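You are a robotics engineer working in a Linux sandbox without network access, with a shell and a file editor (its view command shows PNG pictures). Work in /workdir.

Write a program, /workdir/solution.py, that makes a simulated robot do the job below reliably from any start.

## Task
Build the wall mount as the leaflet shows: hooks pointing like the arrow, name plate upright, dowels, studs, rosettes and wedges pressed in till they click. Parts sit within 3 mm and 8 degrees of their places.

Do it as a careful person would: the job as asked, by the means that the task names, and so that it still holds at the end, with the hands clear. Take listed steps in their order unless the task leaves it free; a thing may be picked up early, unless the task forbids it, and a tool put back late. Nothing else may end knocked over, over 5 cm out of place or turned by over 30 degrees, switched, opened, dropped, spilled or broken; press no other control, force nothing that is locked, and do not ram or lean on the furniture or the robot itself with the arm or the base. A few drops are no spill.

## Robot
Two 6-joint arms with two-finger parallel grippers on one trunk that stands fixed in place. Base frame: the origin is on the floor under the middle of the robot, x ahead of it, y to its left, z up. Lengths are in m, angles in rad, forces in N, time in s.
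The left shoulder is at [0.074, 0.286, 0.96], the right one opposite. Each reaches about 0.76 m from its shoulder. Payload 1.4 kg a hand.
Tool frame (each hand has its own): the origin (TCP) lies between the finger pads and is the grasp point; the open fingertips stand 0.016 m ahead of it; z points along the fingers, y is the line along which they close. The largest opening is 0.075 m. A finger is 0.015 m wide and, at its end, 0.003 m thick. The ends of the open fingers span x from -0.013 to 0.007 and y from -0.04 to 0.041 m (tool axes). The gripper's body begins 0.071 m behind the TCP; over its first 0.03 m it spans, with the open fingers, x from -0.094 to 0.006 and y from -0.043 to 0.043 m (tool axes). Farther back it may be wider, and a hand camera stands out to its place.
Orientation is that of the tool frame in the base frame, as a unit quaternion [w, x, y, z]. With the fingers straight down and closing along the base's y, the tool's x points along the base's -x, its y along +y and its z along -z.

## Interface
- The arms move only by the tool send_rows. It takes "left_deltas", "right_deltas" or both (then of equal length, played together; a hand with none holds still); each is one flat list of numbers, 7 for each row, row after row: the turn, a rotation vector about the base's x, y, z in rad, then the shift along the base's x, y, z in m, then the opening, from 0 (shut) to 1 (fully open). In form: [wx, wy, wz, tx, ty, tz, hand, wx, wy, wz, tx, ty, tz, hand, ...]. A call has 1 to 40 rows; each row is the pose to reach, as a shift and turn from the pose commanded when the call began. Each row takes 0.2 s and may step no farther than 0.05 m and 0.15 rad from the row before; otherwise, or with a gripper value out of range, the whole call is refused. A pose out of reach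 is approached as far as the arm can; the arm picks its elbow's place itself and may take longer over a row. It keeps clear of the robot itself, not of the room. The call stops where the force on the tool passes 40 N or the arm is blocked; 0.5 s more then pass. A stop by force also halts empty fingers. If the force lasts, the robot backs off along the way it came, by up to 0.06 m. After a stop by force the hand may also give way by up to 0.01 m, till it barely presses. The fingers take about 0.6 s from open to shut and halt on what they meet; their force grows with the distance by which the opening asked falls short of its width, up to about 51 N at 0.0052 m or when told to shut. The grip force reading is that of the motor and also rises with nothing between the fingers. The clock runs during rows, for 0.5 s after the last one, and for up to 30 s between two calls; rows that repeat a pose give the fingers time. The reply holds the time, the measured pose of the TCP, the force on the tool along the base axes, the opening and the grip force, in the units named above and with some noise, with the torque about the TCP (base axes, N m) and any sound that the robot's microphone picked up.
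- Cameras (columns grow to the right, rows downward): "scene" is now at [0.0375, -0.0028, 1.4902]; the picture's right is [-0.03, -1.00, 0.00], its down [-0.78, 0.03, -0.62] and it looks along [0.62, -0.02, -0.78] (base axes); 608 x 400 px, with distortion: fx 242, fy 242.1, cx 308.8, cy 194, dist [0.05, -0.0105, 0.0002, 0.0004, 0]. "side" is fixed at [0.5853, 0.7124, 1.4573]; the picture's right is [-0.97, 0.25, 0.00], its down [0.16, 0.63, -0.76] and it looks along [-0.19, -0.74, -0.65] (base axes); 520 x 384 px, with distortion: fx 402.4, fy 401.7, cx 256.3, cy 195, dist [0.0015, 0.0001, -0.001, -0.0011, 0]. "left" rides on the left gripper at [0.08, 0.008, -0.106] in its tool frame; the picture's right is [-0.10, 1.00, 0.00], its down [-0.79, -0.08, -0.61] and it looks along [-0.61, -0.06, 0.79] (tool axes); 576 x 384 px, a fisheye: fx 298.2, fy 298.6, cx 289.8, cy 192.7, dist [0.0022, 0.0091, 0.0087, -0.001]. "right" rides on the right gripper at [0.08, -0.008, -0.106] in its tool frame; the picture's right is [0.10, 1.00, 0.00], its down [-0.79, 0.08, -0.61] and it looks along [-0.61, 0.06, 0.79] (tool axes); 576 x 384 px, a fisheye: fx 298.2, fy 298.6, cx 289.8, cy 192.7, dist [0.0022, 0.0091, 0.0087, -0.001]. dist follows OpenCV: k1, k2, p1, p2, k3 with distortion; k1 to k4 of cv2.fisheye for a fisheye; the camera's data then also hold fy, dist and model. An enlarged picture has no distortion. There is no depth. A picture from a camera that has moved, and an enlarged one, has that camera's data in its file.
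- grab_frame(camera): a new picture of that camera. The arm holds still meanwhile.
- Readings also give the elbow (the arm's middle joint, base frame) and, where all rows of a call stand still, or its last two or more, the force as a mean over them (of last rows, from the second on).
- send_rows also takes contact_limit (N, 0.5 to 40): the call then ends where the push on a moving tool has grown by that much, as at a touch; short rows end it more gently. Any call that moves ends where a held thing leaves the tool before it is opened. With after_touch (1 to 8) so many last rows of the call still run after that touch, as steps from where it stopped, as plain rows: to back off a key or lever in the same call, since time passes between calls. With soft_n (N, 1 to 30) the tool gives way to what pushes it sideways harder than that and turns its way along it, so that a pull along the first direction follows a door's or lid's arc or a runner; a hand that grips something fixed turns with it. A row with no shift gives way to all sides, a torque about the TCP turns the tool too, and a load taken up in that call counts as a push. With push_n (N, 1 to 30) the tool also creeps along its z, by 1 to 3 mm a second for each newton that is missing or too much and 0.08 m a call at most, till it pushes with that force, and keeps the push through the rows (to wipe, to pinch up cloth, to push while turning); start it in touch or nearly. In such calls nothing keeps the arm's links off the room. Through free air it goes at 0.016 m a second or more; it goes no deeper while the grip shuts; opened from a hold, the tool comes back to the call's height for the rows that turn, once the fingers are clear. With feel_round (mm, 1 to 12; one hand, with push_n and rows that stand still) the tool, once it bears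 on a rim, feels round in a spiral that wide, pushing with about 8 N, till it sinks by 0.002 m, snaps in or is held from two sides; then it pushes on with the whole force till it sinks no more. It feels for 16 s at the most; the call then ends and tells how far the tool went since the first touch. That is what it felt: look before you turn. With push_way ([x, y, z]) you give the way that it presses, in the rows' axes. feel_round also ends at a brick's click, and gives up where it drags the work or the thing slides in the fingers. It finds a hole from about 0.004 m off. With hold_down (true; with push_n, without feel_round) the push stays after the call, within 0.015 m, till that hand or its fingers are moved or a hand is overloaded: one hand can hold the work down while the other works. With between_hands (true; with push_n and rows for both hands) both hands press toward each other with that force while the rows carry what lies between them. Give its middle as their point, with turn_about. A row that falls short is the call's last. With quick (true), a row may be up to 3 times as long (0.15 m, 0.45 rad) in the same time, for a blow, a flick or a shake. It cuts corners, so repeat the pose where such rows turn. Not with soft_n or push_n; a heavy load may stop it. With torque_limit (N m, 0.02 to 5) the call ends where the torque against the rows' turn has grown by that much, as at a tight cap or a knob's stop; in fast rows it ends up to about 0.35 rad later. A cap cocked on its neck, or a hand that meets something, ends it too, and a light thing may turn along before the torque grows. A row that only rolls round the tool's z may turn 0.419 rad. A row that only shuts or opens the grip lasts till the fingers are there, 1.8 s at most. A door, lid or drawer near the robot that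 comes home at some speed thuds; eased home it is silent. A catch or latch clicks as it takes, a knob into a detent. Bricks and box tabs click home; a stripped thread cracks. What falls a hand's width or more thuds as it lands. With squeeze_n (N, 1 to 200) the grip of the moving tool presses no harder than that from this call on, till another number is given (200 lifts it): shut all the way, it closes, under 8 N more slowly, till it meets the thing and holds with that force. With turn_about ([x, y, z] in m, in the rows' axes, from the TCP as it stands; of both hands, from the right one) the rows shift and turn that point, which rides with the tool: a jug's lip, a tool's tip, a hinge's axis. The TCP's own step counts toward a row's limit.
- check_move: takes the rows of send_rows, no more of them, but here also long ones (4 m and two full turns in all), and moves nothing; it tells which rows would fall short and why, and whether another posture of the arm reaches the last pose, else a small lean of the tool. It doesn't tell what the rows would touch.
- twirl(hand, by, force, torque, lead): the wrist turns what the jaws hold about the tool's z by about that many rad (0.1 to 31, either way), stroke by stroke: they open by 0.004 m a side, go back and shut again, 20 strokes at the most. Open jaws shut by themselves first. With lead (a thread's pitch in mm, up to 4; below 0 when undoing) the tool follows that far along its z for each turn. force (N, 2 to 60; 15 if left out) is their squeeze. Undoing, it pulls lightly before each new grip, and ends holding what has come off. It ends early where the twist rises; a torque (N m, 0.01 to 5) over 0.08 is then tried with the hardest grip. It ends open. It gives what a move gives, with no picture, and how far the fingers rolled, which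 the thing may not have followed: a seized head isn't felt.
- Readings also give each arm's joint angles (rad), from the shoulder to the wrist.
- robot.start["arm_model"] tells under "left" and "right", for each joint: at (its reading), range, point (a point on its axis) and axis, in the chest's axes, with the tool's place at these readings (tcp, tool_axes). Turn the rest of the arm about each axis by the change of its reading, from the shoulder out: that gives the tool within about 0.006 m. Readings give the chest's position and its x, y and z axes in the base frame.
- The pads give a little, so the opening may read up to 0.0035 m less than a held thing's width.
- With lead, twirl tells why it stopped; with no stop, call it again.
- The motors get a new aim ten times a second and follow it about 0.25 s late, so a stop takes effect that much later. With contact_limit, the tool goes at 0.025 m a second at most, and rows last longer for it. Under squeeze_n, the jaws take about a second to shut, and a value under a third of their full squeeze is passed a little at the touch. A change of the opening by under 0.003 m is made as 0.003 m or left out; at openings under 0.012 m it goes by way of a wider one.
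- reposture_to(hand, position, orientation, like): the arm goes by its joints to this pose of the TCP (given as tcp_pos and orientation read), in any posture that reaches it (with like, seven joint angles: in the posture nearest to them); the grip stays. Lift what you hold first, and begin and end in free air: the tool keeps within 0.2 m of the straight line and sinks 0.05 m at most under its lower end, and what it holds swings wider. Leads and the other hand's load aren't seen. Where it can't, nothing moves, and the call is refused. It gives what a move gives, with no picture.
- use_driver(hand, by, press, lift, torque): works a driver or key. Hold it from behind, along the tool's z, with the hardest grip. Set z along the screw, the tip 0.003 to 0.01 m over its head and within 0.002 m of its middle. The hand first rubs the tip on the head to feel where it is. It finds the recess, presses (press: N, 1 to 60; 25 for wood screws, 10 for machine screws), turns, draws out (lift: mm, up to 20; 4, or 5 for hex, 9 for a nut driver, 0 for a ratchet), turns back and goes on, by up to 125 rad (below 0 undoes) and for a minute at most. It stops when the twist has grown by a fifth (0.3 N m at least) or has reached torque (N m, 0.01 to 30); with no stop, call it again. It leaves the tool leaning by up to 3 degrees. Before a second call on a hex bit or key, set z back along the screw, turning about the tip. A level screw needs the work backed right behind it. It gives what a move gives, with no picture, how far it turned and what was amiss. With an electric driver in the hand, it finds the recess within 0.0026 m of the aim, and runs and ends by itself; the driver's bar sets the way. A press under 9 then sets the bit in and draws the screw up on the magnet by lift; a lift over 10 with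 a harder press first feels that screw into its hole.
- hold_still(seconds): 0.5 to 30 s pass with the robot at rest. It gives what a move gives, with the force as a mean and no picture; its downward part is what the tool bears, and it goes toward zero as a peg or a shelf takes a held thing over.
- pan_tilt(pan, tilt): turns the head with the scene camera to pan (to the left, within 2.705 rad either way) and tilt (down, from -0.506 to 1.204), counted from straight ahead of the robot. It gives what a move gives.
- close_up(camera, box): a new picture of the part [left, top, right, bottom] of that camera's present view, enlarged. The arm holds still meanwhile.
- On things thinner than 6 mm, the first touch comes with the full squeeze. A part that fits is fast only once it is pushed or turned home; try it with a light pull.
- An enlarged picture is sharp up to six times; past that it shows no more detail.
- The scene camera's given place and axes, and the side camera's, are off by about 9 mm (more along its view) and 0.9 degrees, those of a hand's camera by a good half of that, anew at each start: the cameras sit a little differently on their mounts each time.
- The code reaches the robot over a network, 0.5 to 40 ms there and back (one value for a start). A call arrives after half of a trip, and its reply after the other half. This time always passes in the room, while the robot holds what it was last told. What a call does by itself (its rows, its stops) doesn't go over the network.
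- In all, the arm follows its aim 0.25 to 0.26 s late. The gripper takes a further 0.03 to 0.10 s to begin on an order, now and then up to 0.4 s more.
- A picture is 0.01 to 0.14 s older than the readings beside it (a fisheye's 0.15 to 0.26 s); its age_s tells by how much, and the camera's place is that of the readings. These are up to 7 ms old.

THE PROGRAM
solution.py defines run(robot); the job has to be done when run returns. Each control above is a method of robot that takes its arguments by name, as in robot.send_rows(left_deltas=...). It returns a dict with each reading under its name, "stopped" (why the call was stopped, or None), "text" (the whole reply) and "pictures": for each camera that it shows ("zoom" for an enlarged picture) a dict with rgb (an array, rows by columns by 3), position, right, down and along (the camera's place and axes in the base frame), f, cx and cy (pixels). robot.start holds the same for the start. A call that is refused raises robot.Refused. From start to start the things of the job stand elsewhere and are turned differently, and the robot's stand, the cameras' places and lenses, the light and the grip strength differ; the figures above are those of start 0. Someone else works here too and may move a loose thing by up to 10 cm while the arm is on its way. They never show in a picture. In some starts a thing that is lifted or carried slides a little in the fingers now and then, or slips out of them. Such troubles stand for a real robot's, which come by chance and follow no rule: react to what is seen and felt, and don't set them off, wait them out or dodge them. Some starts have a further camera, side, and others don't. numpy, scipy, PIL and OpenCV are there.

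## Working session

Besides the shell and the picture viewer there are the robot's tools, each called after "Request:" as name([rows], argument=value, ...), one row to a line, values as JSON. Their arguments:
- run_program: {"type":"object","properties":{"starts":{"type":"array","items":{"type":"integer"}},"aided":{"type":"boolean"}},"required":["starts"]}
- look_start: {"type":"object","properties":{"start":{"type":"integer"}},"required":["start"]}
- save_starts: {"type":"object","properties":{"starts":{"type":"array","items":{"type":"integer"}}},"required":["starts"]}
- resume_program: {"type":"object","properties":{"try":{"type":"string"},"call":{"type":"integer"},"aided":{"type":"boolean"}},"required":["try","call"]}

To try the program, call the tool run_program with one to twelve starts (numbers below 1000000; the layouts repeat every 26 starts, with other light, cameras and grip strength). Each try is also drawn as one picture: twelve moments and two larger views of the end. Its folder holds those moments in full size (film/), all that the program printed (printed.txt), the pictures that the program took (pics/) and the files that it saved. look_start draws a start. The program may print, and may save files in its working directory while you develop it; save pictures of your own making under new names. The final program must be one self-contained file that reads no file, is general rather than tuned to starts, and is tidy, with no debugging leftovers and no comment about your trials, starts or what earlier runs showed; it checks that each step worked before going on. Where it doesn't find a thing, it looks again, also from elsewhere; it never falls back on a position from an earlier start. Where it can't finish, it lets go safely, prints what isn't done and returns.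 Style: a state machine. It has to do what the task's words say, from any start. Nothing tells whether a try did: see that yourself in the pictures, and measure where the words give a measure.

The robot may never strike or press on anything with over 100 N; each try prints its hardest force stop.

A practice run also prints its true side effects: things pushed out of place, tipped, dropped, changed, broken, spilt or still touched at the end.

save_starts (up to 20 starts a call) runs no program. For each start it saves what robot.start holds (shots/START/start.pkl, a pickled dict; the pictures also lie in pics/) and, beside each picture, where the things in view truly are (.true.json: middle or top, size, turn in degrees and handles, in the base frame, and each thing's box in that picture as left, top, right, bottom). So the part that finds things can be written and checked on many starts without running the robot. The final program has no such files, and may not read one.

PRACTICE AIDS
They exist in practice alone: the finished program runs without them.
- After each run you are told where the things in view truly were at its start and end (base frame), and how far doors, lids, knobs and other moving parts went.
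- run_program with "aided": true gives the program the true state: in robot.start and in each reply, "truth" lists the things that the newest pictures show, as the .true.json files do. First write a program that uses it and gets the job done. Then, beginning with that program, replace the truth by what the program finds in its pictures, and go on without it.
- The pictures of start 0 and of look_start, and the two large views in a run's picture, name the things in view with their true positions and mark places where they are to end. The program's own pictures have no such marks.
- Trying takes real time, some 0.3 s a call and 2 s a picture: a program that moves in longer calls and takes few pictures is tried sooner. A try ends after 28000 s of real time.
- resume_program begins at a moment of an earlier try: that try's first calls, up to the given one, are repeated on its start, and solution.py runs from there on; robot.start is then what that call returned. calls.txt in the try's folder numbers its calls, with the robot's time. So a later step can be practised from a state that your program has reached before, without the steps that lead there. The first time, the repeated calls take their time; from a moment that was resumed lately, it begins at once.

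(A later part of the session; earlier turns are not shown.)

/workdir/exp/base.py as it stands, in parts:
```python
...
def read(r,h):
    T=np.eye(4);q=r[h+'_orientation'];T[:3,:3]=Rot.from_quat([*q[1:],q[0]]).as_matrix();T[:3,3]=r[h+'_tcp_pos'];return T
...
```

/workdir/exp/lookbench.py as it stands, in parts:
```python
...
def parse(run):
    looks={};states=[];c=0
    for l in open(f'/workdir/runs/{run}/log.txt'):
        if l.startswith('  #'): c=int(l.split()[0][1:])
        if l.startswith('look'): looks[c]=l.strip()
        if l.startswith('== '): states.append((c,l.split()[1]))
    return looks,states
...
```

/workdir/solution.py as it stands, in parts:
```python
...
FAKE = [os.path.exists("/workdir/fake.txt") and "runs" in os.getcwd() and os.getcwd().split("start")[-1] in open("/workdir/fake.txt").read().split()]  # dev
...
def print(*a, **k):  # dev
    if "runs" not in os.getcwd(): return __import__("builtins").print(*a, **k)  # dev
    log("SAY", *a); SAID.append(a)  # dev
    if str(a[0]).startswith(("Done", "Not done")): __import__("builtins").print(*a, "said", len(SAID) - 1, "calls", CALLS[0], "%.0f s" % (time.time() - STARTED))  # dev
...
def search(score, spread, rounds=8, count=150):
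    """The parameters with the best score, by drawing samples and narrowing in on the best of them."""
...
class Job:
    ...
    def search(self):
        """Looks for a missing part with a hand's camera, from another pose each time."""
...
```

```bash
cd /workdir && cat src/10_poses.py src/43_relief.py src/46_grips.py
```

```text
# ---------------------------------------------------------------- poses

def unit(v):
    v = np.asarray(v, float)
    return v / np.maximum(np.linalg.norm(v, axis=-1, keepdims=True), 1e-12)


def rotation(vector):
    vector = np.asarray(vector, float)
    return cv2.Rodrigues(vector)[0] if vector.ndim == 1 else Rotation.from_rotvec(vector).as_matrix()


def pose(position=(0, 0, 0), R=np.eye(3)):
    T = np.zeros(np.broadcast_shapes(np.shape(position)[:-1], R.shape[:-2]) + (4, 4))
    T[..., :3, :3], T[..., :3, 3], T[..., 3, 3] = R, position, 1
    return T


def flat_pose(x, y, z, yaw=0.0):
    return pose((x, y, z), rotation(EZ * yaw))


def tool_pose(position, yaw=0.0, tilt=0.0):
    """Fingers down with the camera on the robot's side, then leaning forward by tilt and turned by yaw."""
    return pose(position, rotation(EZ * yaw) @ rotation(-EY * tilt) @ np.diag([-1.0, 1, -1]))


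def inverse(T):
    back = T[..., :3, :3].swapaxes(-1, -2)
    return pose(-(back @ T[..., :3, 3:])[..., 0], back)


def apply(T, points):
    return np.asarray(points) @ T[..., :3, :3].swapaxes(-1, -2) + (T[:3, 3] if T.ndim == 2 else T[..., None, :3, 3])


def shifted(T, by):
    return pose(T[..., :3, 3] + by, T[..., :3, :3])


def nudged(T, step, pivot=None):
    """T after a shift step[:3] and a turn step[3:] about the pivot (its own origin if left out)."""
    R = rotation(step[3:])
    pivot = T[:3, 3] if pivot is None else pivot
    return pose(pivot + R @ (T[:3, 3] - pivot) + step[:3], R @ T[:3, :3])


def difference(A, B):
    """The shift and turn that lead from pose B to pose A."""
    turn = Rotation.from_matrix(A[..., :3, :3] @ B[..., :3, :3].swapaxes(-1, -2)).as_rotvec()
    return np.concatenate([A[..., :3, 3] - B[..., :3, 3], turn], -1)


def apart(A, B):
    """The distance and the angle between two poses."""
    step = difference(A, B)
    return np.linalg.norm(step[..., :3], axis=-1), np.linalg.norm(step[..., 3:], axis=-1)


def between(A, B, share):
    return nudged(A, difference(B, A) * share)


def yaw_of(T):
    return np.arctan2(T[1, 0], T[0, 0])


def wrapped(angle):
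    return (angle + np.pi) % (2 * np.pi) - np.pi
# ---------------------------------------------------------------- heights

class Relief:
    """How high things stand at each square millimetre of the work frame."""
    CORNER = np.array([-0.6, -0.8])

    def __init__(self, heights=None):
        self.heights = np.full((1000, 1600), TABLE, np.float32) if heights is None else heights

    def cells(self, points):
        return np.clip((points[..., :2] - self.CORNER) / MM + 0.5, 0, np.array(self.heights.shape) - 1).astype(np.int32)

    def at(self, points):
        row, column = ((points[..., k] * 1000 + (0.5 - float(self.CORNER[k]) * 1000)).astype(np.int32) for k in (0, 1))
        return self.heights.take(row * self.heights.shape[1] + column, mode="clip")

    def fill(self, corners, height, heights=None):
        hull = cv2.convexHull(np.ascontiguousarray(self.cells(corners)[:, ::-1]))
        cv2.fillConvexPoly(self.heights if heights is None else heights, hull, float(height))

    def plus(self, things):
        """A copy to which these (shape, pose) pairs are added."""
        heights = self.heights.copy()
        for shape, T in things:
            cells = self.cells(apply(T, shape.corners))
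            whole = tuple(slice(low, high + 1) for low, high in zip(cells.min(0), cells.max(0)))
            before = heights[whole].copy()
            for solid in shape.solids:
                cells = self.cells(apply(T, solid.corners))
                window = tuple(slice(low, high + 1) for low, high in zip(cells.min(0), cells.max(0)))
                spots = np.moveaxis(np.mgrid[window], 0, -1) * MM + self.CORNER - T[:2, 3]
                normals = solid.planes[:, :3] @ T[:3, :3].T
                slope = np.where(np.abs(normals[:, 2]) < 1e-6, 1e-6, normals[:, 2])
                cuts = T[2, 3] - (spots @ normals[:, :2].T + solid.planes[:, 3]) / slope
                top, bottom = cuts[..., slope > 0].min(-1), cuts[..., slope < 0].max(-1)
                heights[window] = np.maximum(heights[window], np.where(top >= bottom, top, TABLE))
            for mouth in shape.mouths if abs(T[2, 2]) > 0.95 else ():
                self.fill(apply(T, mouth), T[2, 3], heights)
            heights[whole] = np.maximum(heights[whole], before)
        return Relief(heights)

    def grown(self, millimetres):
        """A copy in which things are wider all round; narrower for a negative number."""
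        disc = cv2.getStructuringElement(cv2.MORPH_ELLIPSE, (2 * abs(millimetres) + 1,) * 2)
        return Relief((cv2.dilate if millimetres > 0 else cv2.erode)(self.heights, disc))

    def clearance(self, points):
        """The least height of a cloud of points, or of each in a stack, over what stands below."""
        return (points[..., 2] - self.at(points)).min(-1)

    def openness(self, eyes, points):
        """For each eye, the share that it sees of those points which lie above the relief."""
        points = points[points[:, 2] > self.at(points) + MM].astype(np.float32)
        rays = eyes[:, None].astype(np.float32) - points
        clear = np.ones(rays.shape[:2], bool)
        for share in np.geomspace(0.02, 0.9, 20).tolist():
            clear &= points[:, 2] + share * rays[..., 2] > self.at(points + share * rays)
        return clear.sum(1) / max(len(points), 1)


BARE_TRAY = Relief().plus([(TRAY, np.eye(4))])
# ---------------------------------------------------------------- grips and places

PAD = np.array([(7, 16), (-5, 16), (-28, -9), (7, -9)], np.float32)
PAD_SPOTS = np.array([(3.5, 12.5), (-2.5, 12.5), (1, 11), (0.5, 7), (-2, 2)]) * MM


class Grips:
    """The ways to hold a kind of part: tool poses in the part's frame, their widths and their weakness, and
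    how far back along the fingers the hand is clear of the part.

    Each pinch is the axis along which the fingers close, the width there, the corners of the faces that the pads
    may bear on, and the points on which to put the pads. Lengths are in millimetres.
    """

    def __init__(self, kind, pinches):
        found = []
        for axis, width, (low, high), anchors in pinches:
            face = box_corners(*[np.arange(a, b + 0.1, 0.7) for a, b in zip(low, high)]) * MM
            face = face[::len(face) // 1500 + 1]
            for anchor, angle, (x, z) in itertools.product(anchors, np.arange(-180, 180, 5) * DEG, PAD_SPOTS):
                along = rotation(axis * angle) @ -(EX if axis[2] else EZ)
                T = pose(np.array(anchor) * MM, np.column_stack([np.cross(axis, along), axis, along])) @ pose((-x, 0, -z))
                hold = self.hold(apply(inverse(T), face)[:, ::2] / MM)
                skin = apply(inverse(T), kind.shape.skin)
                if hold > 2.5 and self.fits(skin, width * MM):
                    nearest = skin[np.abs(skin[:, 0]) < 0.012, 2].min()
                    weakness = 1.5 * max(1 - hold / 13, 0) ** 2 + 0.6 * abs(axis[2])
                    found.append((T, width * MM, weakness, TIP - nearest + 0.01))
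        self.poses, self.widths, self.weakness, self.retreats = map(np.array, zip(*found))

    @staticmethod
    def hold(face):
        """How far the face stretches over the pad, leaving out the pad's border."""
        normals = unit(np.roll(PAD, -1, 0) - PAD) @ [(0, 1), (-1, 0)]
        covered = face[(face @ normals.T - (PAD * normals).sum(1) > 1.5).all(1)]
        return np.linalg.norm(np.ptp(covered, axis=0)) if len(covered) else 0.0

    @staticmethod
    def fits(skin, width):
        """Whether the gripper can come in along its fingers without touching the part."""
        x, y, z = skin.T
        far, thick = (np.interp(-z, -FINGER[:, 0], FINGER[:, column]) for column in (1, 2))
        beside = (np.abs(y) > width / 2 + 0.3 * MM) & (np.abs(y) < width / 2 + thick + 0.01)
        beside &= (z < TIP + 2 * MM) & (x < FINGER_EDGE + 2 * MM) & (x > far - 3 * MM)
        return not (beside | ((z < -0.05) & (x < 0.02)) | ((z < -0.09) & (x < 0.11))).any()


def along_z(*heights):
    return [(0, 0, z) for z in heights]


def end_on(length, x, y, asides=(0,)):
    """The pinches that hold a part by its two ends, with the pads that far beside its axis."""
    anchors = [(aside, 0, length / 2) for aside in asides]
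    return [(way * EZ, length, ((-x, -y, length / 2), (x, y, length / 2)), anchors) for way in (1, -1)]


PINCHES = {
    DOWEL: [(EY, 12, ((0, 0, 1.5), (0, 0, 32.5)), along_z(17, 23, 29)), end_on(34, 3, 3)[0]],
    BATTEN: [(EY, 40, ((-45, 0, 0), (45, 0, 14)), [(x, 0, z) for x in (-15, 0, 15) for z in (7, 10)]),
             (EX, 49.2, ((0, -10, 0), (0, 10, 14)), [(0, y, z) for y in (-2.5, 0, 2.5) for z in (9, 12)])],
    PLATE: [(way * EX, 32, ((0, -30, 0), (0, 30, 9)), [(0, y, z) for y in (-8, 8) for z in (2, 5, 7.5)])
            for way in (1, -1)],
    STUD: [(EY, 14, ((0, 0, 19), (0, 0, 27)), along_z(21, 23, 25)), *end_on(30, 2, 2)],
    ROSETTE: [(EY, 28, ((0, 0, 11), (0, 0, 20)), along_z(13.5, 15.5, 17.5)), *end_on(26, 2, 2)],
    HOOK: [pinch for way in (1, -1) for pinch in (
        (way * EY, 19, ((-12, 0, 0), (12, 0, 68)), along_z(35, 48, 59)),
        (way * EX, 24, ((0, -9.5, 0), (0, 9.5, 49)), along_z(24, 33)),
        (way * EX, 40, ((8, -9.5, 58), (8, 9.5, 62)), [(8, 0, 58)]))],
    WEDGE: [(EY, 18, ((-3.5, 0, 11), (3.5, 0, 36)),
             [(0, 0, 22), (0, 0, 31), (-1.5, 0, 33), (-3, 0, 33), (2.5, 0, 31), (-2.5, 0, 20), (2.5, 0, 20)]),
            (EX, 7, ((0, -9, 11), (0, 9, 36)), along_z(22, 30)), *end_on(36, 2, 8, (-1.5, -3))]}


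@functools.lru_cache(maxsize=None)
def grips_of(kind):
    return Grips(kind, PINCHES[kind])


def also_askew(grips):
    """These grips, and the same with the fingers leaning to either side: the pads then hold a flat part by two edges."""
    turns = [nudged(np.eye(4), np.r_[0, 0, 0, EX * angle * DEG], EZ * 0.012) for angle in (0, -12, 12)]
    return SimpleNamespace(poses=np.vstack([grips.poses @ turn for turn in turns]), retreats=np.tile(grips.retreats, 3),
                           widths=np.add.outer((0, MM, MM), grips.widths).ravel(),
                           weakness=np.add.outer((0, 1.5, 1.5), grips.weakness).ravel())


def is_round(kind):
    return kind.rests[0].period == 0


def lies_level(part):
    """Whether a part stands on its foot or lies flat on a side."""
    return np.abs(part.pose[2, :3]).max() > 0.995 or is_round(part.kind) and abs(part.pose[2, 2]) < 0.1


def alike(kind, T):
    """The poses in which the part would fill the same space as at T, as far as they matter for a grip."""
    spins = [0] if kind in (PLATE, HOOK) else [0, np.pi]
    if is_round(kind) and abs(T[2, 2]) > 0.97:
        spins = np.arange(24) * np.pi / 12
    elif is_round(kind):
        T = T @ flat_pose(0, 0, 0, np.arctan2(T[2, 1], T[2, 0]))
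    poses = [T @ flat_pose(0, 0, 0, spin) for spin in spins]
    if kind in (DOWEL, BATTEN):
        poses += [U @ pose(2 * kind.shape.middle, rotation(EY * np.pi)) for U in poses]
    return np.array(poses)


def turned_over(kind, T):
    """The poses that may be mistaken for T from afar, since the part fills much the same box in them."""
    level = unit(T[:3, np.abs(T[2, :3]).argmin()] * (1, 1, 0))
    axes = [EZ, level, np.cross(EZ, level)] if kind in (STUD, ROSETTE, HOOK, WEDGE) else []
    return [nudged(T, np.r_[0, 0, 0, axis * np.pi], apply(T, kind.shape.middle)) for axis in axes]


class Place:
    """Where a part belongs: its pose there, how far it slides in from above, and whether it clicks.

    Its guides are the place of the part through which it goes, and then that of the part along which it slides.
    """

    def __init__(self, kind, x, y, z, travel, clicks=False, guides=()):
        self.kind, self.pose, self.travel, self.clicks, self.guides = kind, flat_pose(x, y, z), travel, clicks, guides

    def mouth(self, height):
        """The pose at that height over the one in which the part begins to enter; in a slot, that is farther back."""
        behind = {HOOK: 1.5 * MM, WEDGE: 0.7 * MM + max(height - 3 * MM, 0) / 2}.get(self.kind, 0)
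        return shifted(self.pose, (-behind, 0, self.travel + height))

    @property
    def last_rim(self):
        """The part's height below which it has passed the mouths of all its holes."""
        return BOARD if self.kind is STUD else self.pose[2, 3] + self.travel

    def nearest(self, T):
        """Of the poses that fill the same space as T, the one that is turned most like this place."""
        poses = alike(self.kind, T)
        best = poses[apart(poses, self.pose)[1].argmin()]
        return best @ flat_pose(0, 0, 0, -yaw_of(best)) if is_round(self.kind) else best

    def holding(self, T):
        """The pose of a part that is seen in this place at T; a flat one has play, and the others only their height."""
        if self.kind in (BATTEN, PLATE):
            return self.nearest(T)
        return shifted(self.pose, EZ * max(self.nearest(T)[2, 3] - self.pose[2, 3], 0))

    def takes(self, T, slack):
        """Whether a part at T is in this place, though maybe not yet all the way down; slack scales what is allowed."""
        step = difference(self.nearest(T), self.pose)
        spots = np.c_[STUD_HOLES, (0, 0)] if self.kind is PLATE else np.zeros((1, 3))
        aside = np.linalg.norm((apply(self.nearest(T), spots) - apply(self.pose, spots))[:, :2], axis=1).max()
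        return (aside < (2 if self.kind is PLATE else 3) * MM * slack and -3 * MM < step[2] < max(self.travel - 2 * MM, 2 * MM * slack)
                and np.linalg.norm(step[3:]) < (7 if step[2] < 2 * MM else 14) * DEG * slack)


SLOTS = [(x, y) for x in (0.041, -0.041) for y in (0.075, -0.075)]
DOWEL_PLACES = [Place(DOWEL, x, y, 6 * MM, 13 * MM, True) for x, y in DOWEL_HOLES]
BATTEN_PLACES = {y: Place(BATTEN, 0, y, BOARD, 21 * MM) for y in (0.075, -0.075)}
PLATE_PLACE = Place(PLATE, 0, 0, BOARD, 0)
HOOK_PLACES = [Place(HOOK, x + 3.4 * MM, y, BOARD, 14 * MM, guides=[BATTEN_PLACES[y]]) for x, y in SLOTS]
# The leaflet's steps. Within a step, far places come before near ones, whose parts would be in the hand's way.
STAGES = [DOWEL_PLACES[:2], DOWEL_PLACES[2:], list(BATTEN_PLACES.values()), [PLATE_PLACE],
          [Place(STUD, x, y, 9 * MM, 19 * MM, True, [PLATE_PLACE]) for x, y in STUD_HOLES],
          [Place(ROSETTE, x, y, 8 * MM, 11 * MM, True) for x, y in ROSETTE_HOLES], HOOK_PLACES[:2], HOOK_PLACES[2:],
          [Place(WEDGE, x - 12.5 * MM, y, BOARD, 14 * MM, True, [BATTEN_PLACES[y], hook])
           for (x, y), hook in zip(SLOTS, HOOK_PLACES)]]
PLACES = [place for stage in STAGES for place in stage]
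```

```bash
cd /workdir && cat src/58_planning.py build.py
```

```text
# ---------------------------------------------------------------- planning

# From roomy to tight: the play of each open finger, the room at its side in mm, the room below it, and the cost.
ROOMS = ((7 * MM, 4, 2.5 * MM, 0.0), (4.5 * MM, 2, 1.5 * MM, 0.35), (2.5 * MM, 1, 0.7 * MM, 1.1),
         (2 * MM, 0, 0.0, 4.0))
# How unsure it is to put a part down in each of its rests for a new grip; None where that isn't done.
UNSURE = {DOWEL: (0.3, 0.5), BATTEN: (0.2, None, None), PLATE: (0.2, None, None, 1.0, 1.0), STUD: (None, 0.8, 0.8),
          ROSETTE: (0.3, 0.3, 0.6, 0.6), HOOK: (0.2, 0.3, 0.3, 0.3, None, None), WEDGE: (0.9, 0.3, 1.5, None)}

# A part is let go this far over the ground if the fingers reach below it.
DROP_HEIGHT = 6 * MM

Station = namedtuple("Station", "pose tool play place")
Transfer = namedtuple("Transfer", "arm part width retreat source target cost")


class Surroundings:
    """The things that a hand has to keep clear of, and the tool poses at which something has gone wrong."""

    def __init__(self, relief, failures=()):
        self.relief, self.failures = relief, failures
        self.grown = [relief.grown(side) for _, side, _, _ in ROOMS]

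    def room(self, tools, widths, retreats):
        """For each tool pose, the first of ROOMS that it has, also on its way back; len(ROOMS) if none."""
        def clear(chosen, k, points, shares):
            for share in shares:
                poses = (tools[chosen] @ pose(np.outer(retreats[chosen], -EZ * share))).astype(np.float32)
                chosen = chosen[self.grown[k].clearance(apply(poses, points)) > ROOMS[k][2]]
            return chosen

        found = np.full(len(tools), len(ROOMS))
        for width in np.unique(widths):
            chosen = np.flatnonzero((widths == width) & (self.grown[0].clearance(wrist_points(tools)) > 0))
            for k in reversed(range(len(ROOMS))):
                gap = round((width + 2 * ROOMS[k][0]) / MM)
                chosen = clear(chosen, k, finger_points(gap, round(width / MM)), (0, 0.5, 1))
                if k >= 2:
                    chosen = clear(chosen, 0 if k == 2 else k, body_points(gap + (6 if k == 2 else 0)), (0, 1))
                found[chosen] = k
        return found

    def drawbacks(self, tools, points):
        """What it costs at each tool pose that the camera doesn't see these points, that it is too low to see the
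        tray well, or that the pose has failed before."""
        eyes = tools[:, :3] @ CAMERA
        costs = 1 - self.relief.openness(eyes, points[::len(points) // 9 + 1]) + 25 * np.maximum(0.06 - eyes[:, 2], 0)
        for failure in self.failures:
            near = np.flatnonzero(np.linalg.norm(tools[:, :3, 3] - failure[:3, 3], axis=1) < 0.03)
            if len(near):
                far, turn = apart(tools[near], failure)
                costs[near] += 1.5 * np.exp(-(far / 0.015) ** 2 - (turn / 0.3) ** 2)
        return costs

    def free_spots(self, radius, count, highest):
        """Level spots up to that height with that much room around them, roomiest first, as (x, y, z)."""
        heights = self.relief.heights[::2, ::2]
        level = (cv2.dilate(heights, None) - cv2.erode(heights, None) < MM) & (heights < highest + MM)
        x, y = np.moveaxis(np.moveaxis(np.indices(heights.shape), 0, -1) * 2 * MM + Relief.CORNER, -1, 0)
        level &= (x > MAT[0]) & (x < MAT[1]) & (np.abs(y) < MAT[2] + 0.1)
        room = cv2.distanceTransform(level.astype(np.uint8), cv2.DIST_L2, 3) * 2 * MM
        merit = np.where(room > radius, np.minimum(room, radius + 0.02) - 0.04 * np.hypot(x + 0.1, y) + 1, 0)
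        spots = []
        while len(spots) < count and merit.max() > 0:
            best = np.unravel_index(merit.argmax(), merit.shape)
            spots.append((x[best], y[best], heights[best]))
            merit[np.hypot(x - x[best], y - y[best]) < 0.06] = 0
        return spots


def strain(arm, tools):
    """The cost of each tool pose for an arm: infinite out of reach, and rising toward the joints' limits."""
    margin, at_best = arm.margins(tools)
    costs = np.interp(margin, (-0.21, 0.06, 0.18, 0.28, 0.4), (5.5, 0.96, 0.15, 0.045, 0))
    return np.where(at_best > 0.06, costs, np.inf)


class Stop:
    """A pose of a part, with what it costs each arm to hold it there in each grip."""

    def __init__(self, kind, grips, T, arms, toll=0.0, place=None, rise=0.02, floor=TABLE):
        poses = alike(kind, T)
        self.kind, self.pose, self.toll, self.place, self.grips = kind, T, toll, place, grips
        up = poses[:, 2, :3]
        level = (np.abs(up @ grips.poses[:, :3, 1].T) < 0.52) & (up @ grips.poses[:, :3, 2].T < -0.4)
        which, self.grip = np.nonzero(level)
        self.poses = poses[which]
        self.tools = self.poses @ grips.poses[self.grip]
        self.keep((self.tools[:, 2, :3] @ GRIPPER_CORNERS.T).min(1) + self.tools[:, 2, 3] > floor + 0.7 * MM)
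        self.costs = np.array([np.maximum(strain(arm, self.tools), strain(arm, shifted(self.tools, EZ * rise)))
                               for arm in arms]) + 0.3 * (1 - self.tools[:, 2, 2] ** 2) * (2 if place else 1)
        self.rooms = None
        self.tabulate()

    def keep(self, chosen):
        self.grip, self.poses, self.tools = self.grip[chosen], self.poses[chosen], self.tools[chosen]

    def tabulate(self):
        reached = np.isfinite(self.costs).any(0)
        self.keep(reached)
        self.costs = self.costs[:, reached]
        self.rooms = None if self.rooms is None else self.rooms[reached]
        self.table = np.full((len(self.costs), len(self.grips.poses)), np.inf, np.float32)
        for row, costs in zip(self.table, self.costs):
            np.minimum.at(row, self.grip, costs)

    def check(self, surroundings):
        """Adds what the things around cost; until then, the costs are hopeful."""
        self.rooms = surroundings.room(self.tools, self.grips.widths[self.grip], self.grips.retreats[self.grip])
        self.costs = self.costs + np.array([room[3] for room in ROOMS] + [np.inf])[self.rooms]
        self.tabulate()
        self.costs += 0.6 * surroundings.drawbacks(self.tools, apply(self.pose, self.kind.shape.skin))
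        self.tabulate()

    def station(self, arm_index, grip):
        best = np.where(self.grip == grip, self.costs[arm_index], np.inf).argmin()
        return Station(self.poses[best], self.tools[best], ROOMS[self.rooms[best]][0], self.place)


def stops_between(kind, grips, arms, surroundings, on_board=True, drop=0.0):
    """The poses in which a part may be let go, so far over the ground, to be taken anew; a pale one would hardly
    show on the board."""
    highest = BOARD if on_board and kind.colour != "pale" else 0
    stops = [Stop(kind, grips, T, arms, 0.4, floor=T[2, 3]) for T in kind.seats
             if surroundings.relief.clearance(apply(T, kind.shape.skin)) > -MM]
    for rest, toll in zip(kind.rests, UNSURE[kind]):
        if toll is not None:
            radius = np.linalg.norm(apply(rest.pose, kind.shape.corners)[:, :2], axis=1).max()
            for spot in surroundings.free_spots(min(radius, 0.045) + 8 * MM, 12, highest):
                for yaw in np.arange(0, max(rest.period, 0.1) - 0.01, np.pi / 6):
                    T = flat_pose(*spot, yaw) @ rest.pose
                    if surroundings.grown[0].clearance(apply(T, kind.shape.skin)) > -MM:
                        stops.append(Stop(kind, grips, shifted(T, EZ * drop), arms, toll, floor=spot[2]))
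    return stops


def stops_at(places, grips, arms):
    """The poses in which a part may be let go at these places; short of home, it has to be pressed afterwards."""
    return [Stop(place.kind, grips, shifted(place.pose, EZ * short), arms, 0.8 * (short > 0) + short * 90, place,
                 place.travel + 5 * MM - short)
            for place in places for short in np.arange(0, place.travel - 4 * MM if place.clicks else MM, 3 * MM)]


def cheapest_route(start, stops, goals, surroundings, most):
    """The cost and the legs (arm's index, grip, stop, next stop) of the best way to a goal in so many legs at most."""
    weakness, nodes = start.grips.weakness + 1, [start, *stops, *goals]
    tolls = np.array([node.toll for node in nodes], np.float32)
    tables = np.array([node.table for node in nodes]).reshape(len(nodes), -1)
    while True:
        left = np.where(np.arange(len(nodes)) > len(stops), tolls, np.inf)
        choices = []
        for _ in range(most):
            ahead = np.flatnonzero(np.isfinite(left))
            onward = tables[ahead] + left[ahead, None]
            totals = tables + (onward.min(0, initial=np.inf) + np.tile(weakness, 2)).astype(np.float32)
            choices.append((totals.argmin(1), ahead[onward.argmin(0)] if len(ahead) else None))
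            left = np.where(np.arange(len(nodes)) > len(stops), tolls, totals.min(1) + tolls)
        if not np.isfinite(left[0]):
            return np.inf, []
        legs, visited = [], [0]
        for holds, targets in reversed(choices):
            if visited[-1] <= len(stops):
                hold = holds[visited[-1]]
                legs.append((*divmod(hold, len(weakness)), nodes[visited[-1]], nodes[targets[hold]]))
                visited.append(targets[hold])
        unchecked = [k for k in set(visited) if nodes[k].rooms is None]
        if not unchecked:
            return left[0], legs
        for k in unchecked:
            nodes[k].check(surroundings)
            tables[k] = nodes[k].table.ravel()


def plan_transfer(part, places, arms, surroundings, most):
    """The first leg of the best way to bring a part to one of the places, or off the board if none are given."""
    kind, grips, sunk = part.kind, grips_of(part.kind), -surroundings.relief.grown(-1).clearance(part.skin)
    if kind in (BATTEN, PLATE) and not lies_level(part):
        grips = also_askew(grips)
    start = Stop(kind, grips, shifted(part.pose, EZ * sunk * (MM < sunk < 3.5 * MM)), arms)
    start.check(surroundings)
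    if not len(start.tools):
        return None
    stops = stops_between(kind, grips, arms, surroundings) if most > 1 and places else []
    goals = stops_at(places, grips, arms) if places else stops_between(kind, grips, arms, surroundings, on_board=False)
    cost, legs = cheapest_route(start, stops, goals, surroundings, most)
    if not legs and most > 1 and not lies_level(part):
        cost, legs = cheapest_route(start, [], stops_between(kind, grips, arms, surroundings, False, DROP_HEIGHT), surroundings, 1)
        cost += 9
    if not legs:
        return None
    log("route", kind.name, cost, [(int(a), (t.pose[:3, 3] / MM).round().tolist(), round(float(t.pose[2, 2]), 1)) for a, _, _, t in legs])  # dev
    arm, grip, source, target = legs[0]
    return Transfer(arms[arm], part, grips.widths[grip], grips.retreats[grip],
                    source.station(arm, grip), target.station(arm, grip), cost)


def plan_release(transfer, held, places, surroundings):
    """Where to let go of a part that lies in the tool frame at held: at one of the places, else on a free spot."""
    kind, arms = transfer.part.kind, [transfer.arm]
    grips = SimpleNamespace(poses=inverse(held)[None], widths=np.array([transfer.width]),
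                            retreats=np.array([transfer.retreat]))
    for drop in (None, 0.0, DROP_HEIGHT):
        stops = stops_at(places, grips, arms) if drop is None else stops_between(kind, grips, arms, surroundings, drop=drop)
        stops = [stop for stop in stops if len(stop.tools)]
        for stop in stops:
            stop.check(surroundings)
        best = min(stops, key=lambda stop: stop.toll + stop.table.min(), default=None)
        if best and len(best.tools):
            return best.station(0, 0)
    return None


def cheapest_pose(arms, tools, costs):
    """The arm and the tool pose with the least of these costs; None if all are infinite."""
    arm, best = np.unravel_index(costs.argmin(), costs.shape)
    return (arms[arm], tools[best]) if np.isfinite(costs[arm, best]) else None


def plan_look(part, arms, surroundings):
    """The arm and the tool pose from which its camera sees a part best; None if there is none."""
    yaws, tilts, backs = box_corners(np.arange(-150, 151, 15) * DEG, np.arange(-20, 61, 10) * DEG, (0.075, 0.11, 0.15)).T
    tools = np.array([tool_pose(part.middle, yaw, tilt) @ pose((-0.015, 0, -back))
                      for yaw, tilt, back in zip(yaws, tilts, backs)])
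    costs = np.array([strain(arm, tools) for arm in arms]) + tilts ** 2 + 6 * backs
    clear = np.minimum(*map(surroundings.grown[0].clearance, (apply(tools, hand_points(FULL_GAP)), wrist_points(tools))))
    return cheapest_pose(arms, tools, np.where(clear > 0.015, costs + 2 * surroundings.drawbacks(tools, part.skin), np.inf))


@functools.lru_cache(maxsize=None)
def touching_poses(yaws):
    """Tool poses in which the shut fingers have their lowest spot at the origin."""
    tools = []
    for yaw, tilt, lean in itertools.product(yaws, range(-30, 56, 5), range(-45, 46, 5)):
        T = tool_pose((0, 0, 0), yaw * DEG, tilt * DEG) @ pose(R=rotation(EX * lean * DEG))
        if T[2, 2] < -0.55:
            corners = apply(T, box_corners((FINGER[0, 1], FINGER_EDGE), (-3 * MM, 3 * MM), [TIP]))
            lowness = np.exp((corners[:, 2].min() - corners[:, 2]) / MM)
            tools.append(shifted(T, -np.average(corners, 0, lowness)))
    return np.array(tools)


def plan_touch(spot, arms, surroundings, yaws=range(-150, 151, 15), stroke=np.zeros(3), beside=None):
    """The arm and the tool pose with which the shut fingers touch a spot and can go on by the stroke; None if none can.

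    Beside is the relief of a thing that they have to come down past.
    """
    tools = shifted(touching_poses(yaws), spot)
    shifts = np.linspace(0, stroke, 4 if stroke.any() else 1)
    costs = np.array([np.max([strain(arm, shifted(tools, by)) for by in (*shifts, EZ * 0.02)], axis=0) for arm in arms])
    fingers, body = finger_points(0, 0), body_points(0)
    keep = np.isfinite(costs).any(0) & (beside is None or beside.clearance(apply(tools, fingers)) > 0)
    tools, costs = tools[keep], costs[:, keep]
    if not keep.any():
        return None
    costs += 2 * (1 - tools[:, 2, 2] ** 2) + 0.1 * (tools[:, 0, 0] + 1) + 0.3 * surroundings.drawbacks(tools, spot[None])
    ways = [shifted(tools, by).astype(np.float32) for by in shifts]
    bodies = [surroundings.grown[0].clearance(apply(way, body)) for way in ways]
    tolls = np.full(len(tools), np.inf)
    for grown, (_, _, below, toll) in reversed(list(zip(surroundings.grown, ROOMS))):
        tolls[np.min(bodies + [grown.clearance(apply(way, fingers)) for way in ways], axis=0) > below] = toll
    return cheapest_pose(arms, tools, costs + tolls)


def plan_shove(part, arms, surroundings):
    """The arm, the tool pose, the stroke and the downward force with which the shut fingers move a part to where it is
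    easier to take; None if they can't. They push it from the side where there is room, else they draw it by its top."""
    kind, skin, relief = part.kind, part.skin, surroundings.relief
    low, high = skin[:, 2].min(), skin[:, 2].max()
    crowding = Relief(cv2.GaussianBlur(np.maximum(relief.heights - np.float32(low), 0), (0, 0), 25))

    def cost(stroke):
        T = shifted(part.pose, stroke - EZ * max(relief.clearance(skin + stroke), 0))
        end, stop = part.middle + stroke, Stop(kind, grips_of(kind), T, arms)
        stop.check(surroundings)
        remoteness = np.abs(end[:2] - (-0.12, 0)) @ (16, 8)
        return min(stop.table.min(), 4) + 100 * (crowding.at(end) + overhang(kind, T, relief)) + remoteness

    least = min(relief.clearance(skin), 0) - 1.5 * MM
    strokes = sorted((stroke for length in (0.015, 0.035, 0.06) for stroke in drum(0, 0, length, [0])
                      if relief.clearance(skin + np.linspace(stroke / 12, stroke, 12)[:, None]).min() > least
                      and part.middle[0] + stroke[0] > min(MAT[0] + 0.03, part.middle[0] - MM)), key=cost)
    beside = Relief().plus(shapes_of([part])).grown(2)
    for stroke, gap in itertools.product(strokes[:20], (7 * MM, 14 * MM)):
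        way, offsets = unit(stroke), (skin - part.middle) * (1, 1, 0)
        back = gap - (offsets @ way)[np.abs(offsets @ np.cross(EZ, way)) < 5 * MM].min()
        spot = part.middle - way * back
        spot[2] = max(surroundings.grown[2].at(spot) + 2.6 * MM, low + 2.6 * MM, high - 8 * MM)
        tried = any(np.linalg.norm(apply(T, EZ * TIP) - spot) < 0.012 for T in surroundings.failures)
        if spot[2] < high - 2 * MM and not tried:
            found = plan_touch(spot, arms, surroundings, stroke=stroke + way * (gap - 3 * MM), beside=beside)
            if found:
                return *found, stroke + way * (gap - 3 * MM), 0
    top = skin[(skin[:, 2] - np.linalg.norm((skin - part.middle)[:, :2], axis=1)).argmax()]
    for stroke in strokes[:4]:
        found = plan_touch(top, arms, surroundings, stroke=stroke)
        if found:
            return *found, stroke, 6
    return None
import glob,sys,re
def text(dev=True):
    t='\n\n'.join(open(f).read().rstrip('\n')+'\n' for f in sorted(glob.glob('/workdir/src/*.py')) if dev or '_dev' not in f)
    if not dev: t='\n'.join(l for l in t.split('\n') if not l.endswith('# dev'))
    return t
if __name__=='__main__':
    final='--final' in sys.argv
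    t=text(not final)
    for f in sys.argv[1:]:
        if f[0]!='-': t+='\n\n'+open(f).read()
    compile(t,'solution.py','exec')
    open('/workdir/solution.py','w').write(t)
```

```bash
cd /workdir && cat > exp/lint.py <<'E'
import ast,re,sys,builtins,collections
t=open(sys.argv[1]).read();tree=ast.parse(t)
names=collections.Counter(re.findall(r'[A-Za-z_]\w*',t))
defs=set()
for n in ast.walk(tree):
    if isinstance(n,(ast.FunctionDef,ast.ClassDef)): defs.add(n.name)
    if isinstance(n,ast.Name) and isinstance(n.ctx,ast.Store): defs.add(n.id)
    if isinstance(n,ast.Attribute) and isinstance(n.ctx,ast.Store): defs.add(n.attr)
    if isinstance(n,ast.arg): defs.add(n.arg)
    if isinstance(n,ast.alias): defs.add(n.asname or n.name)
    if isinstance(n,ast.ExceptHandler) and n.name: defs.add(n.name)
print('once:',sorted(d for d in defs if names[d]==1))
print('undefined:',sorted({n.id for n in ast.walk(tree) if isinstance(n,ast.Name) and n.id not in defs and not hasattr(builtins,n.id)}))
for f in ast.walk(tree):
    if isinstance(f,ast.FunctionDef):
        st={n.id for n in ast.walk(f) if isinstance(n,ast.Name) and isinstance(n.ctx,ast.Store)}|{a.arg for a in f.args.args}
        ld={n.id for n in ast.walk(f) if isinstance(n,ast.Name) and isinstance(n.ctx,ast.Load)}
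        if st-ld-{'_','self'}: print('unused in',f.name,st-ld-{'_','self'})
stored={n.attr for n in ast.walk(tree) if isinstance(n,ast.Attribute) and isinstance(n.ctx,ast.Store)}
loaded={n.attr for n in ast.walk(tree) if isinstance(n,ast.Attribute) and isinstance(n.ctx,ast.Load)}
print('attrs never read:',stored-loaded)
L=t.split('\n');print(len(L),'lines; longest',sorted(map(len,L))[-8:],'over 125:',sum(len(l)>125 for l in L))
print([l for l in L if re.search(r'\b(dev|log|trial|debug|FAKE|DROP|start \d|run \d|open\()',l) and 'np.log' not in l][:10])
E
python3 build.py --final && cp solution.py /tmp/final.py && python3 exp/lint.py /tmp/final.py; python3 build.py && timeout 500 ./py exp/smoke.py 012_start19 29 2>&1 | tail -5
```

```text
once: ['align', 'approach', 'calibrate', 'carry', 'grasp', 'plan', 'prepare', 'release', 'survey', 'wrapped']
undefined: []
unused in take_out {'free'}
unused in best_near {'clear'}
attrs never read: set()
3051 lines; longest [125, 126, 129, 129, 130, 131, 134, 135] over 125: 7
["    prior holds the parameters' standard deviations; spreads are the tolerances of the rounds, as shares of", '# Tones are log(red / green), log(blue / green) and log(green) under white light: their means and spreads.', '    """The log-likelihood of each tone."""', 'DROP_HEIGHT = 6 * MM', '        cost, legs = cheapest_route(start, [], stops_between(kind, grips, arms, surroundings, False, DROP_HEIGHT), surroundings, 1)', '    for drop in (None, 0.0, DROP_HEIGHT):']
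    rosette [-1.0, -1.0]
    dowel [-1.0, -1.0]
== SURVEY dowel 37 s, cpu 38, 442 MB
  #54 t0 left 34  at [-332.   437.1  298.1] F [0, 0, 0] gap 26.0/0 
     lag [0.0 0.0 0.0 | -0.0 -0.0 0.0]
```

```bash
cd /workdir && cat src/50_arms.py | sed -n 1,227p
```

```text
# ---------------------------------------------------------------- arms

LOWEST = np.array([-2.583, -1.536, 0.035, -1.536, 0.035, -2.059])
HIGHEST = np.array([3.019, 2.059, 3.054, 1.536, 3.107, 2.059])
SQUARE = np.array([0, 0, np.pi / 2, np.pi / 2, np.pi / 2, 0])
FULL_GAP = 0.075
# How far each joint gives, motor and gears together, for each newton metre.
GIVE = np.array([0.136, 0.176, 0.24, 3.3, 3.6, 3.4]) * DEG
# The elbow's angle at which the arm is straight, and the turns of the joints that bend it most cheaply.
STRAIGHT = np.arctan2(0.06, 0.245)
BENDING = np.array([0, -0.5, 1, -0.5, 0, 0])
MOST_LAG = np.repeat([6 * MM, 1.5 * DEG], 3)


def turns_about(axis, angles):
    cross = np.cross(np.eye(3), axis)
    angles = np.asarray(angles)[..., None, None]
    return np.eye(3) + np.sin(angles) * cross + (1 - np.cos(angles)) * (cross @ cross)


def bent(q, least):
    """These joint angles, with the elbow bent by that much at the least."""
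    return q + np.maximum(STRAIGHT + least - q[..., 2:3], 0) * BENDING


class Linkage:
    """The drawn geometry of one arm, in the base frame. Poses and joint angles may come in stacks."""

    def __init__(self, side):
        self.side = side
        self.axes = np.array([-EZ * side, EY, EY, EY, EX * side, EZ * side])
        self.points = np.array([(x, 0.3 * side, z) for x, z in (
            (0.06, 0.96), (0.08, 0.96), (0.08, 1.224), (0.325, 1.284), (0.325, 1.21), (0.325, 1.21))])
        self.tool = tool_pose((0.281, 0.3 * side, 1.0437))

    def chain(self, q):
        """The joints' axes and places, and the tool's pose."""
        T = np.broadcast_to(np.eye(4), q.shape[:-1] + (4, 4))
        axes, points = [], []
        for k, (axis, point) in enumerate(zip(self.axes, self.points)):
            axes.append(T[..., :3, :3] @ axis)
            points.append(T[..., :3, :3] @ point + T[..., :3, 3])
            R = turns_about(axis, q[..., k] - SQUARE[k])
            T = T @ pose(point - R @ point, R)
        return np.stack(axes, -2), np.stack(points, -2), T @ self.tool

    def joints(self, T):
        """The joint angles for a tool pose; the elbow comes out straight where the pose is too far."""
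        x, z = T[..., :3, 0], T[..., :3, 2]
        wrist = T[..., :3, :] @ WRIST - self.points[0]
        outward = unit(wrist * (1, 1, 0))
        pitch = np.arctan2((z * outward).sum(-1), -z[..., 2])
        far = (wrist * outward).sum(-1) - 0.02 - 0.074 * np.sin(pitch)
        high = wrist[..., 2] + 0.074 * np.cos(pitch)
        upper, lower = 0.264, np.hypot(0.245, 0.06)
        bend = np.arccos(np.clip((far ** 2 + high ** 2 - upper ** 2 - lower ** 2) / (2 * upper * lower), -1, 1))
        shoulder = np.pi / 2 - np.arctan2(high, far) - np.arctan2(lower * np.sin(bend), upper + lower * np.cos(bend))
        elbow = bend + STRAIGHT
        back = -np.cos(pitch)[..., None] * outward - np.sin(pitch)[..., None] * EZ
        swing = np.arcsin(np.clip((z * np.cross(EZ, outward)).sum(-1), -1, 1))
        roll = np.arctan2((x * np.cross(z, back)).sum(-1), (x * back).sum(-1))
        return np.stack([-self.side * np.arctan2(outward[..., 1], outward[..., 0]), shoulder, elbow,
                         np.pi - pitch - shoulder - elbow, np.pi / 2 + self.side * swing, -self.side * roll], -1)

    def moves(self, q):
        """The shift and turn of the tool for a small turn of each joint."""
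        axes, points, tool = self.chain(q)
        return np.concatenate([np.cross(axes, tool[..., None, :3, 3] - points), axes], -1)

    def loads(self, q):
        """The torques with which the arm's weight bears on its joints."""
        axes, points, tool = self.chain(q)
        weights = [(1, 1.3, points[..., 1:3, :].mean(-2)), (2, 1.0, points[..., 2:4, :].mean(-2)),
                   (3, 0.5, points[..., 3, :]), (4, 0.4, points[..., 4, :]),
                   (5, 0.7, tool[..., :3, :] @ np.array([-0.044, 0, -0.1, 1]))]
        return sum((np.cross(centre[..., None, :] - points, -9.8 * mass * EZ) * axes).sum(-1) * (np.arange(6) <= link)
                   for link, mass, centre in weights)


class Arm:
    """One arm, with what its camera has shown about the errors of its readings.

    The errors are the joints' zeros, the joints' give under load, a shift and turn of the arm's foot, and a shift
    of the tool that the joints are set to make so that it stays about where it is read in spite of their zeros.
    """
    USUAL = np.r_[np.zeros(6), (0, 0.04, 0.05, 0.3, 0.9, 0), np.zeros(3), (0, -1, 0), np.zeros(3)] * DEG
    SPREAD = np.r_[np.array([1, 1, 1, 2.5, 2, 2.5, 0.001, 0.02, 0.04, 0.12, 0.25, 0.001]) * DEG, np.full(3, 0.012),
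                   np.array([0.2, 0.4, 0.3]) * DEG, np.full(3, 0.004)]

    def __init__(self, hand):
        self.hand = hand
        self.side = 1 if hand == "left" else -1
        self.linkage = Linkage(self.side)
        self.levers = self.linkage.moves(self.linkage.joints(tool_pose((0.35, 0.25 * self.side, 0.9))))[:, :3]
        self.errors = self.USUAL.copy()
        self.base = np.eye(4)
        self.mount, self.mount_known = np.eye(4), False
        self.sightings = []
        self.offset = self.lag = np.zeros(6)
        self.opening = 1.0
        self.commanded = self.read = self.q = self.gap = None

    def take_readings(self, reply):
        w, *vector = reply[self.hand + "_orientation"]
        self.read = pose(reply[self.hand + "_tcp_pos"], Rotation.from_quat([*vector, w]).as_matrix())
        self.q = self.linkage.joints(self.read)
        self.gap = reply[self.hand + "_finger_gap"]

    def foot(self, errors):
        return nudged(self.base, errors[12:18], self.shoulder)

    def set_shift(self, errors):
        return errors[18:] - errors[:6] @ self.levers

    def pose_at(self, q, errors=None):
        """Where the tool is in the work frame when the joints read q."""
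        errors = self.errors if errors is None else errors
        shifting = self.set_shift(errors) @ np.linalg.inv(self.linkage.moves(bent(q, 0.25)))[..., :3, :]
        true = q + errors[:6] + errors[6:12] * self.linkage.loads(q) + shifting
        return self.foot(errors) @ self.linkage.chain(true)[2]

    @property
    def tool(self):
        """Where the tool is now, with the offset that the last look has shown."""
        return nudged(self.pose_at(self.q), self.offset)

    @property
    def aim(self):
        """Where the tool would be if the joints had reached their command."""
        return nudged(self.pose_at(self.linkage.joints(self.commanded)), self.offset)

    @property
    def calibrated(self):
        return len(self.sightings) >= 5

    @property
    def shoulder(self):
        return apply(self.base, self.linkage.points[0])

    @property
    def parked(self):
        """The readings at which the arm leaves the table to the other arm and to the head camera."""
        return self.linkage.joints(tool_pose((0.2, 0.43 * self.side, 1.04), 0.5 * self.side, 0.25))

    @property
    def platform(self):
        """The top corners of this arm's side of the robot's platform, shifted by the error of the readings there,
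        for it is by its readings that the robot keeps the hand away from it."""
        q = self.linkage.joints(tool_pose((0.33, 0.25 * self.side, 0.8), 0, 0.6))
        error = (self.pose_at(q) - self.base @ self.linkage.chain(q)[2])[:3] @ CAMERA
        return apply(self.base, box_corners((-0.2, 0.169), (-0.08 * self.side, 0.44 * self.side), [0.865])) + error

    def straight(self, A, B, stride):
        """The readings along a straight line of the tool."""
        far, turn = apart(A, B)
        shares = np.linspace(0, 1, int(max(far / stride, turn / 0.1)) + 2)[1:]
        return list(self.joints_for(np.array([nudged(between(A, B, share), -self.offset) for share in shares])))

    def raised(self, T, height):
        """T raised to a height, and moved to or from the shoulder as far as it takes to stay in reach."""
        return T if T[2, 3] >= height else self.within_reach(shifted(T, EZ * (height - T[2, 3])))

    def within_reach(self, T):
        inward = unit((self.shoulder - T[:3, 3]) * (1, 1, 0))
        poses = shifted(T, np.outer(np.outer(np.arange(60) * 5 * MM, (1, -1)), inward))
        return poses[(self.margin(poses) > 0.05).argmax()]

    def rough_joints(self, T):
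        """About the readings at which the tool would be at T if the joints didn't give."""
        T = shifted(inverse(self.foot(self.errors)) @ T, -self.set_shift(self.errors))
        return self.linkage.joints(T) - self.errors[:6]

    @property
    def least_bend(self):
        """The elbow's bend below which the set shift takes more from the reach than the elbow adds to it."""
        return np.sqrt(abs(self.set_shift(self.errors)[0]) / 0.129)

    def joints_for(self, T):
        """The readings at which the tool is at T."""
        wanted = self.rough_joints(T)
        q = bent(wanted - self.errors[6:12] * self.linkage.loads(wanted), 1.4 * self.least_bend)
        for _ in range(3):
            q = bent(q + wanted - self.rough_joints(self.pose_at(q)), 1.15 * self.least_bend + 0.03)
        return q

    def bearing(self, q, force):
        """The command with which the tool stays where the readings q put it, while it presses down with that force."""
        axes, points, tool = self.linkage.chain(q)
        torques = -force * np.cross(axes, apply(tool, EZ * TIP) - points)[:, 2]
        return q + torques * GIVE

    def margins(self, T):
        """The angle that is left to the nearest joint limit or to the wall with the tool at T, below zero out of reach:
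        as it is likely to be, and as it is if the set shift takes less from the reach than it seems to."""
        q, lost = self.rough_joints(T), 2 * self.least_bend ** 2
        room = np.minimum(np.minimum(q - LOWEST, HIGHEST - q).min(-1), (T[..., 1, :] @ WRIST - WALL - 0.09) * 4)
        return [np.minimum(room, np.sqrt(np.maximum((q[..., 2] - STRAIGHT) ** 2 - loss, 0)) - 0.21)
                for loss in (lost, max(lost - 0.1, 0))]

    def margin(self, T):
        return self.margins(T)[0]

    def make_up(self, goal, share):
        """Lets the next moves make up for that share of how far the tool has missed this goal."""
        self.lag = np.clip(difference(self.aim, between(goal, self.tool, share)), -MOST_LAG, MOST_LAG)

    def run_up(self, goal, relief, cloud):
        """A shift up and aside from a goal that keeps a cloud of the tool's points clear of the relief and the tool in
        reach, and from which each of the big joints has some way to go, so that none of them sticks."""
        shifts = np.vstack([drum(0, 0, 5 * MM, [8 * MM]), EZ * 8 * MM])
        starts = shifted(goal, shifts)
        turns = np.abs(self.joints_for(starts) - self.joints_for(goal))[:, :3].min(1)
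        room, margin = relief.clearance(apply(starts, cloud)), self.margin(starts)
        return shifts[(turns + 10 * np.minimum(room - 3 * MM, 0) + 0.2 * np.minimum(margin - 0.12, 0)).argmax()]

    def learn(self, tool):
        """Takes in that the tool has just been seen at this pose."""
        self.sightings.append((self.q, inverse(self.base) @ tool))
        q, seen = map(np.array, zip(*self.sightings[:10], *self.sightings[10:][-70:]))
        noise = np.repeat([0.7 * MM, 0.15 * DEG], 3)

        def misfit(x):
            off = difference(self.base @ seen, self.pose_at(q, self.USUAL + x * self.SPREAD)) / noise
            return np.r_[(off / (1 + (off / 3) ** 2) ** 0.25).ravel(), x]

        start = (self.errors - self.USUAL) / self.SPREAD
        self.errors = self.USUAL + least_squares(misfit, start, max_nfev=8).x * self.SPREAD
```

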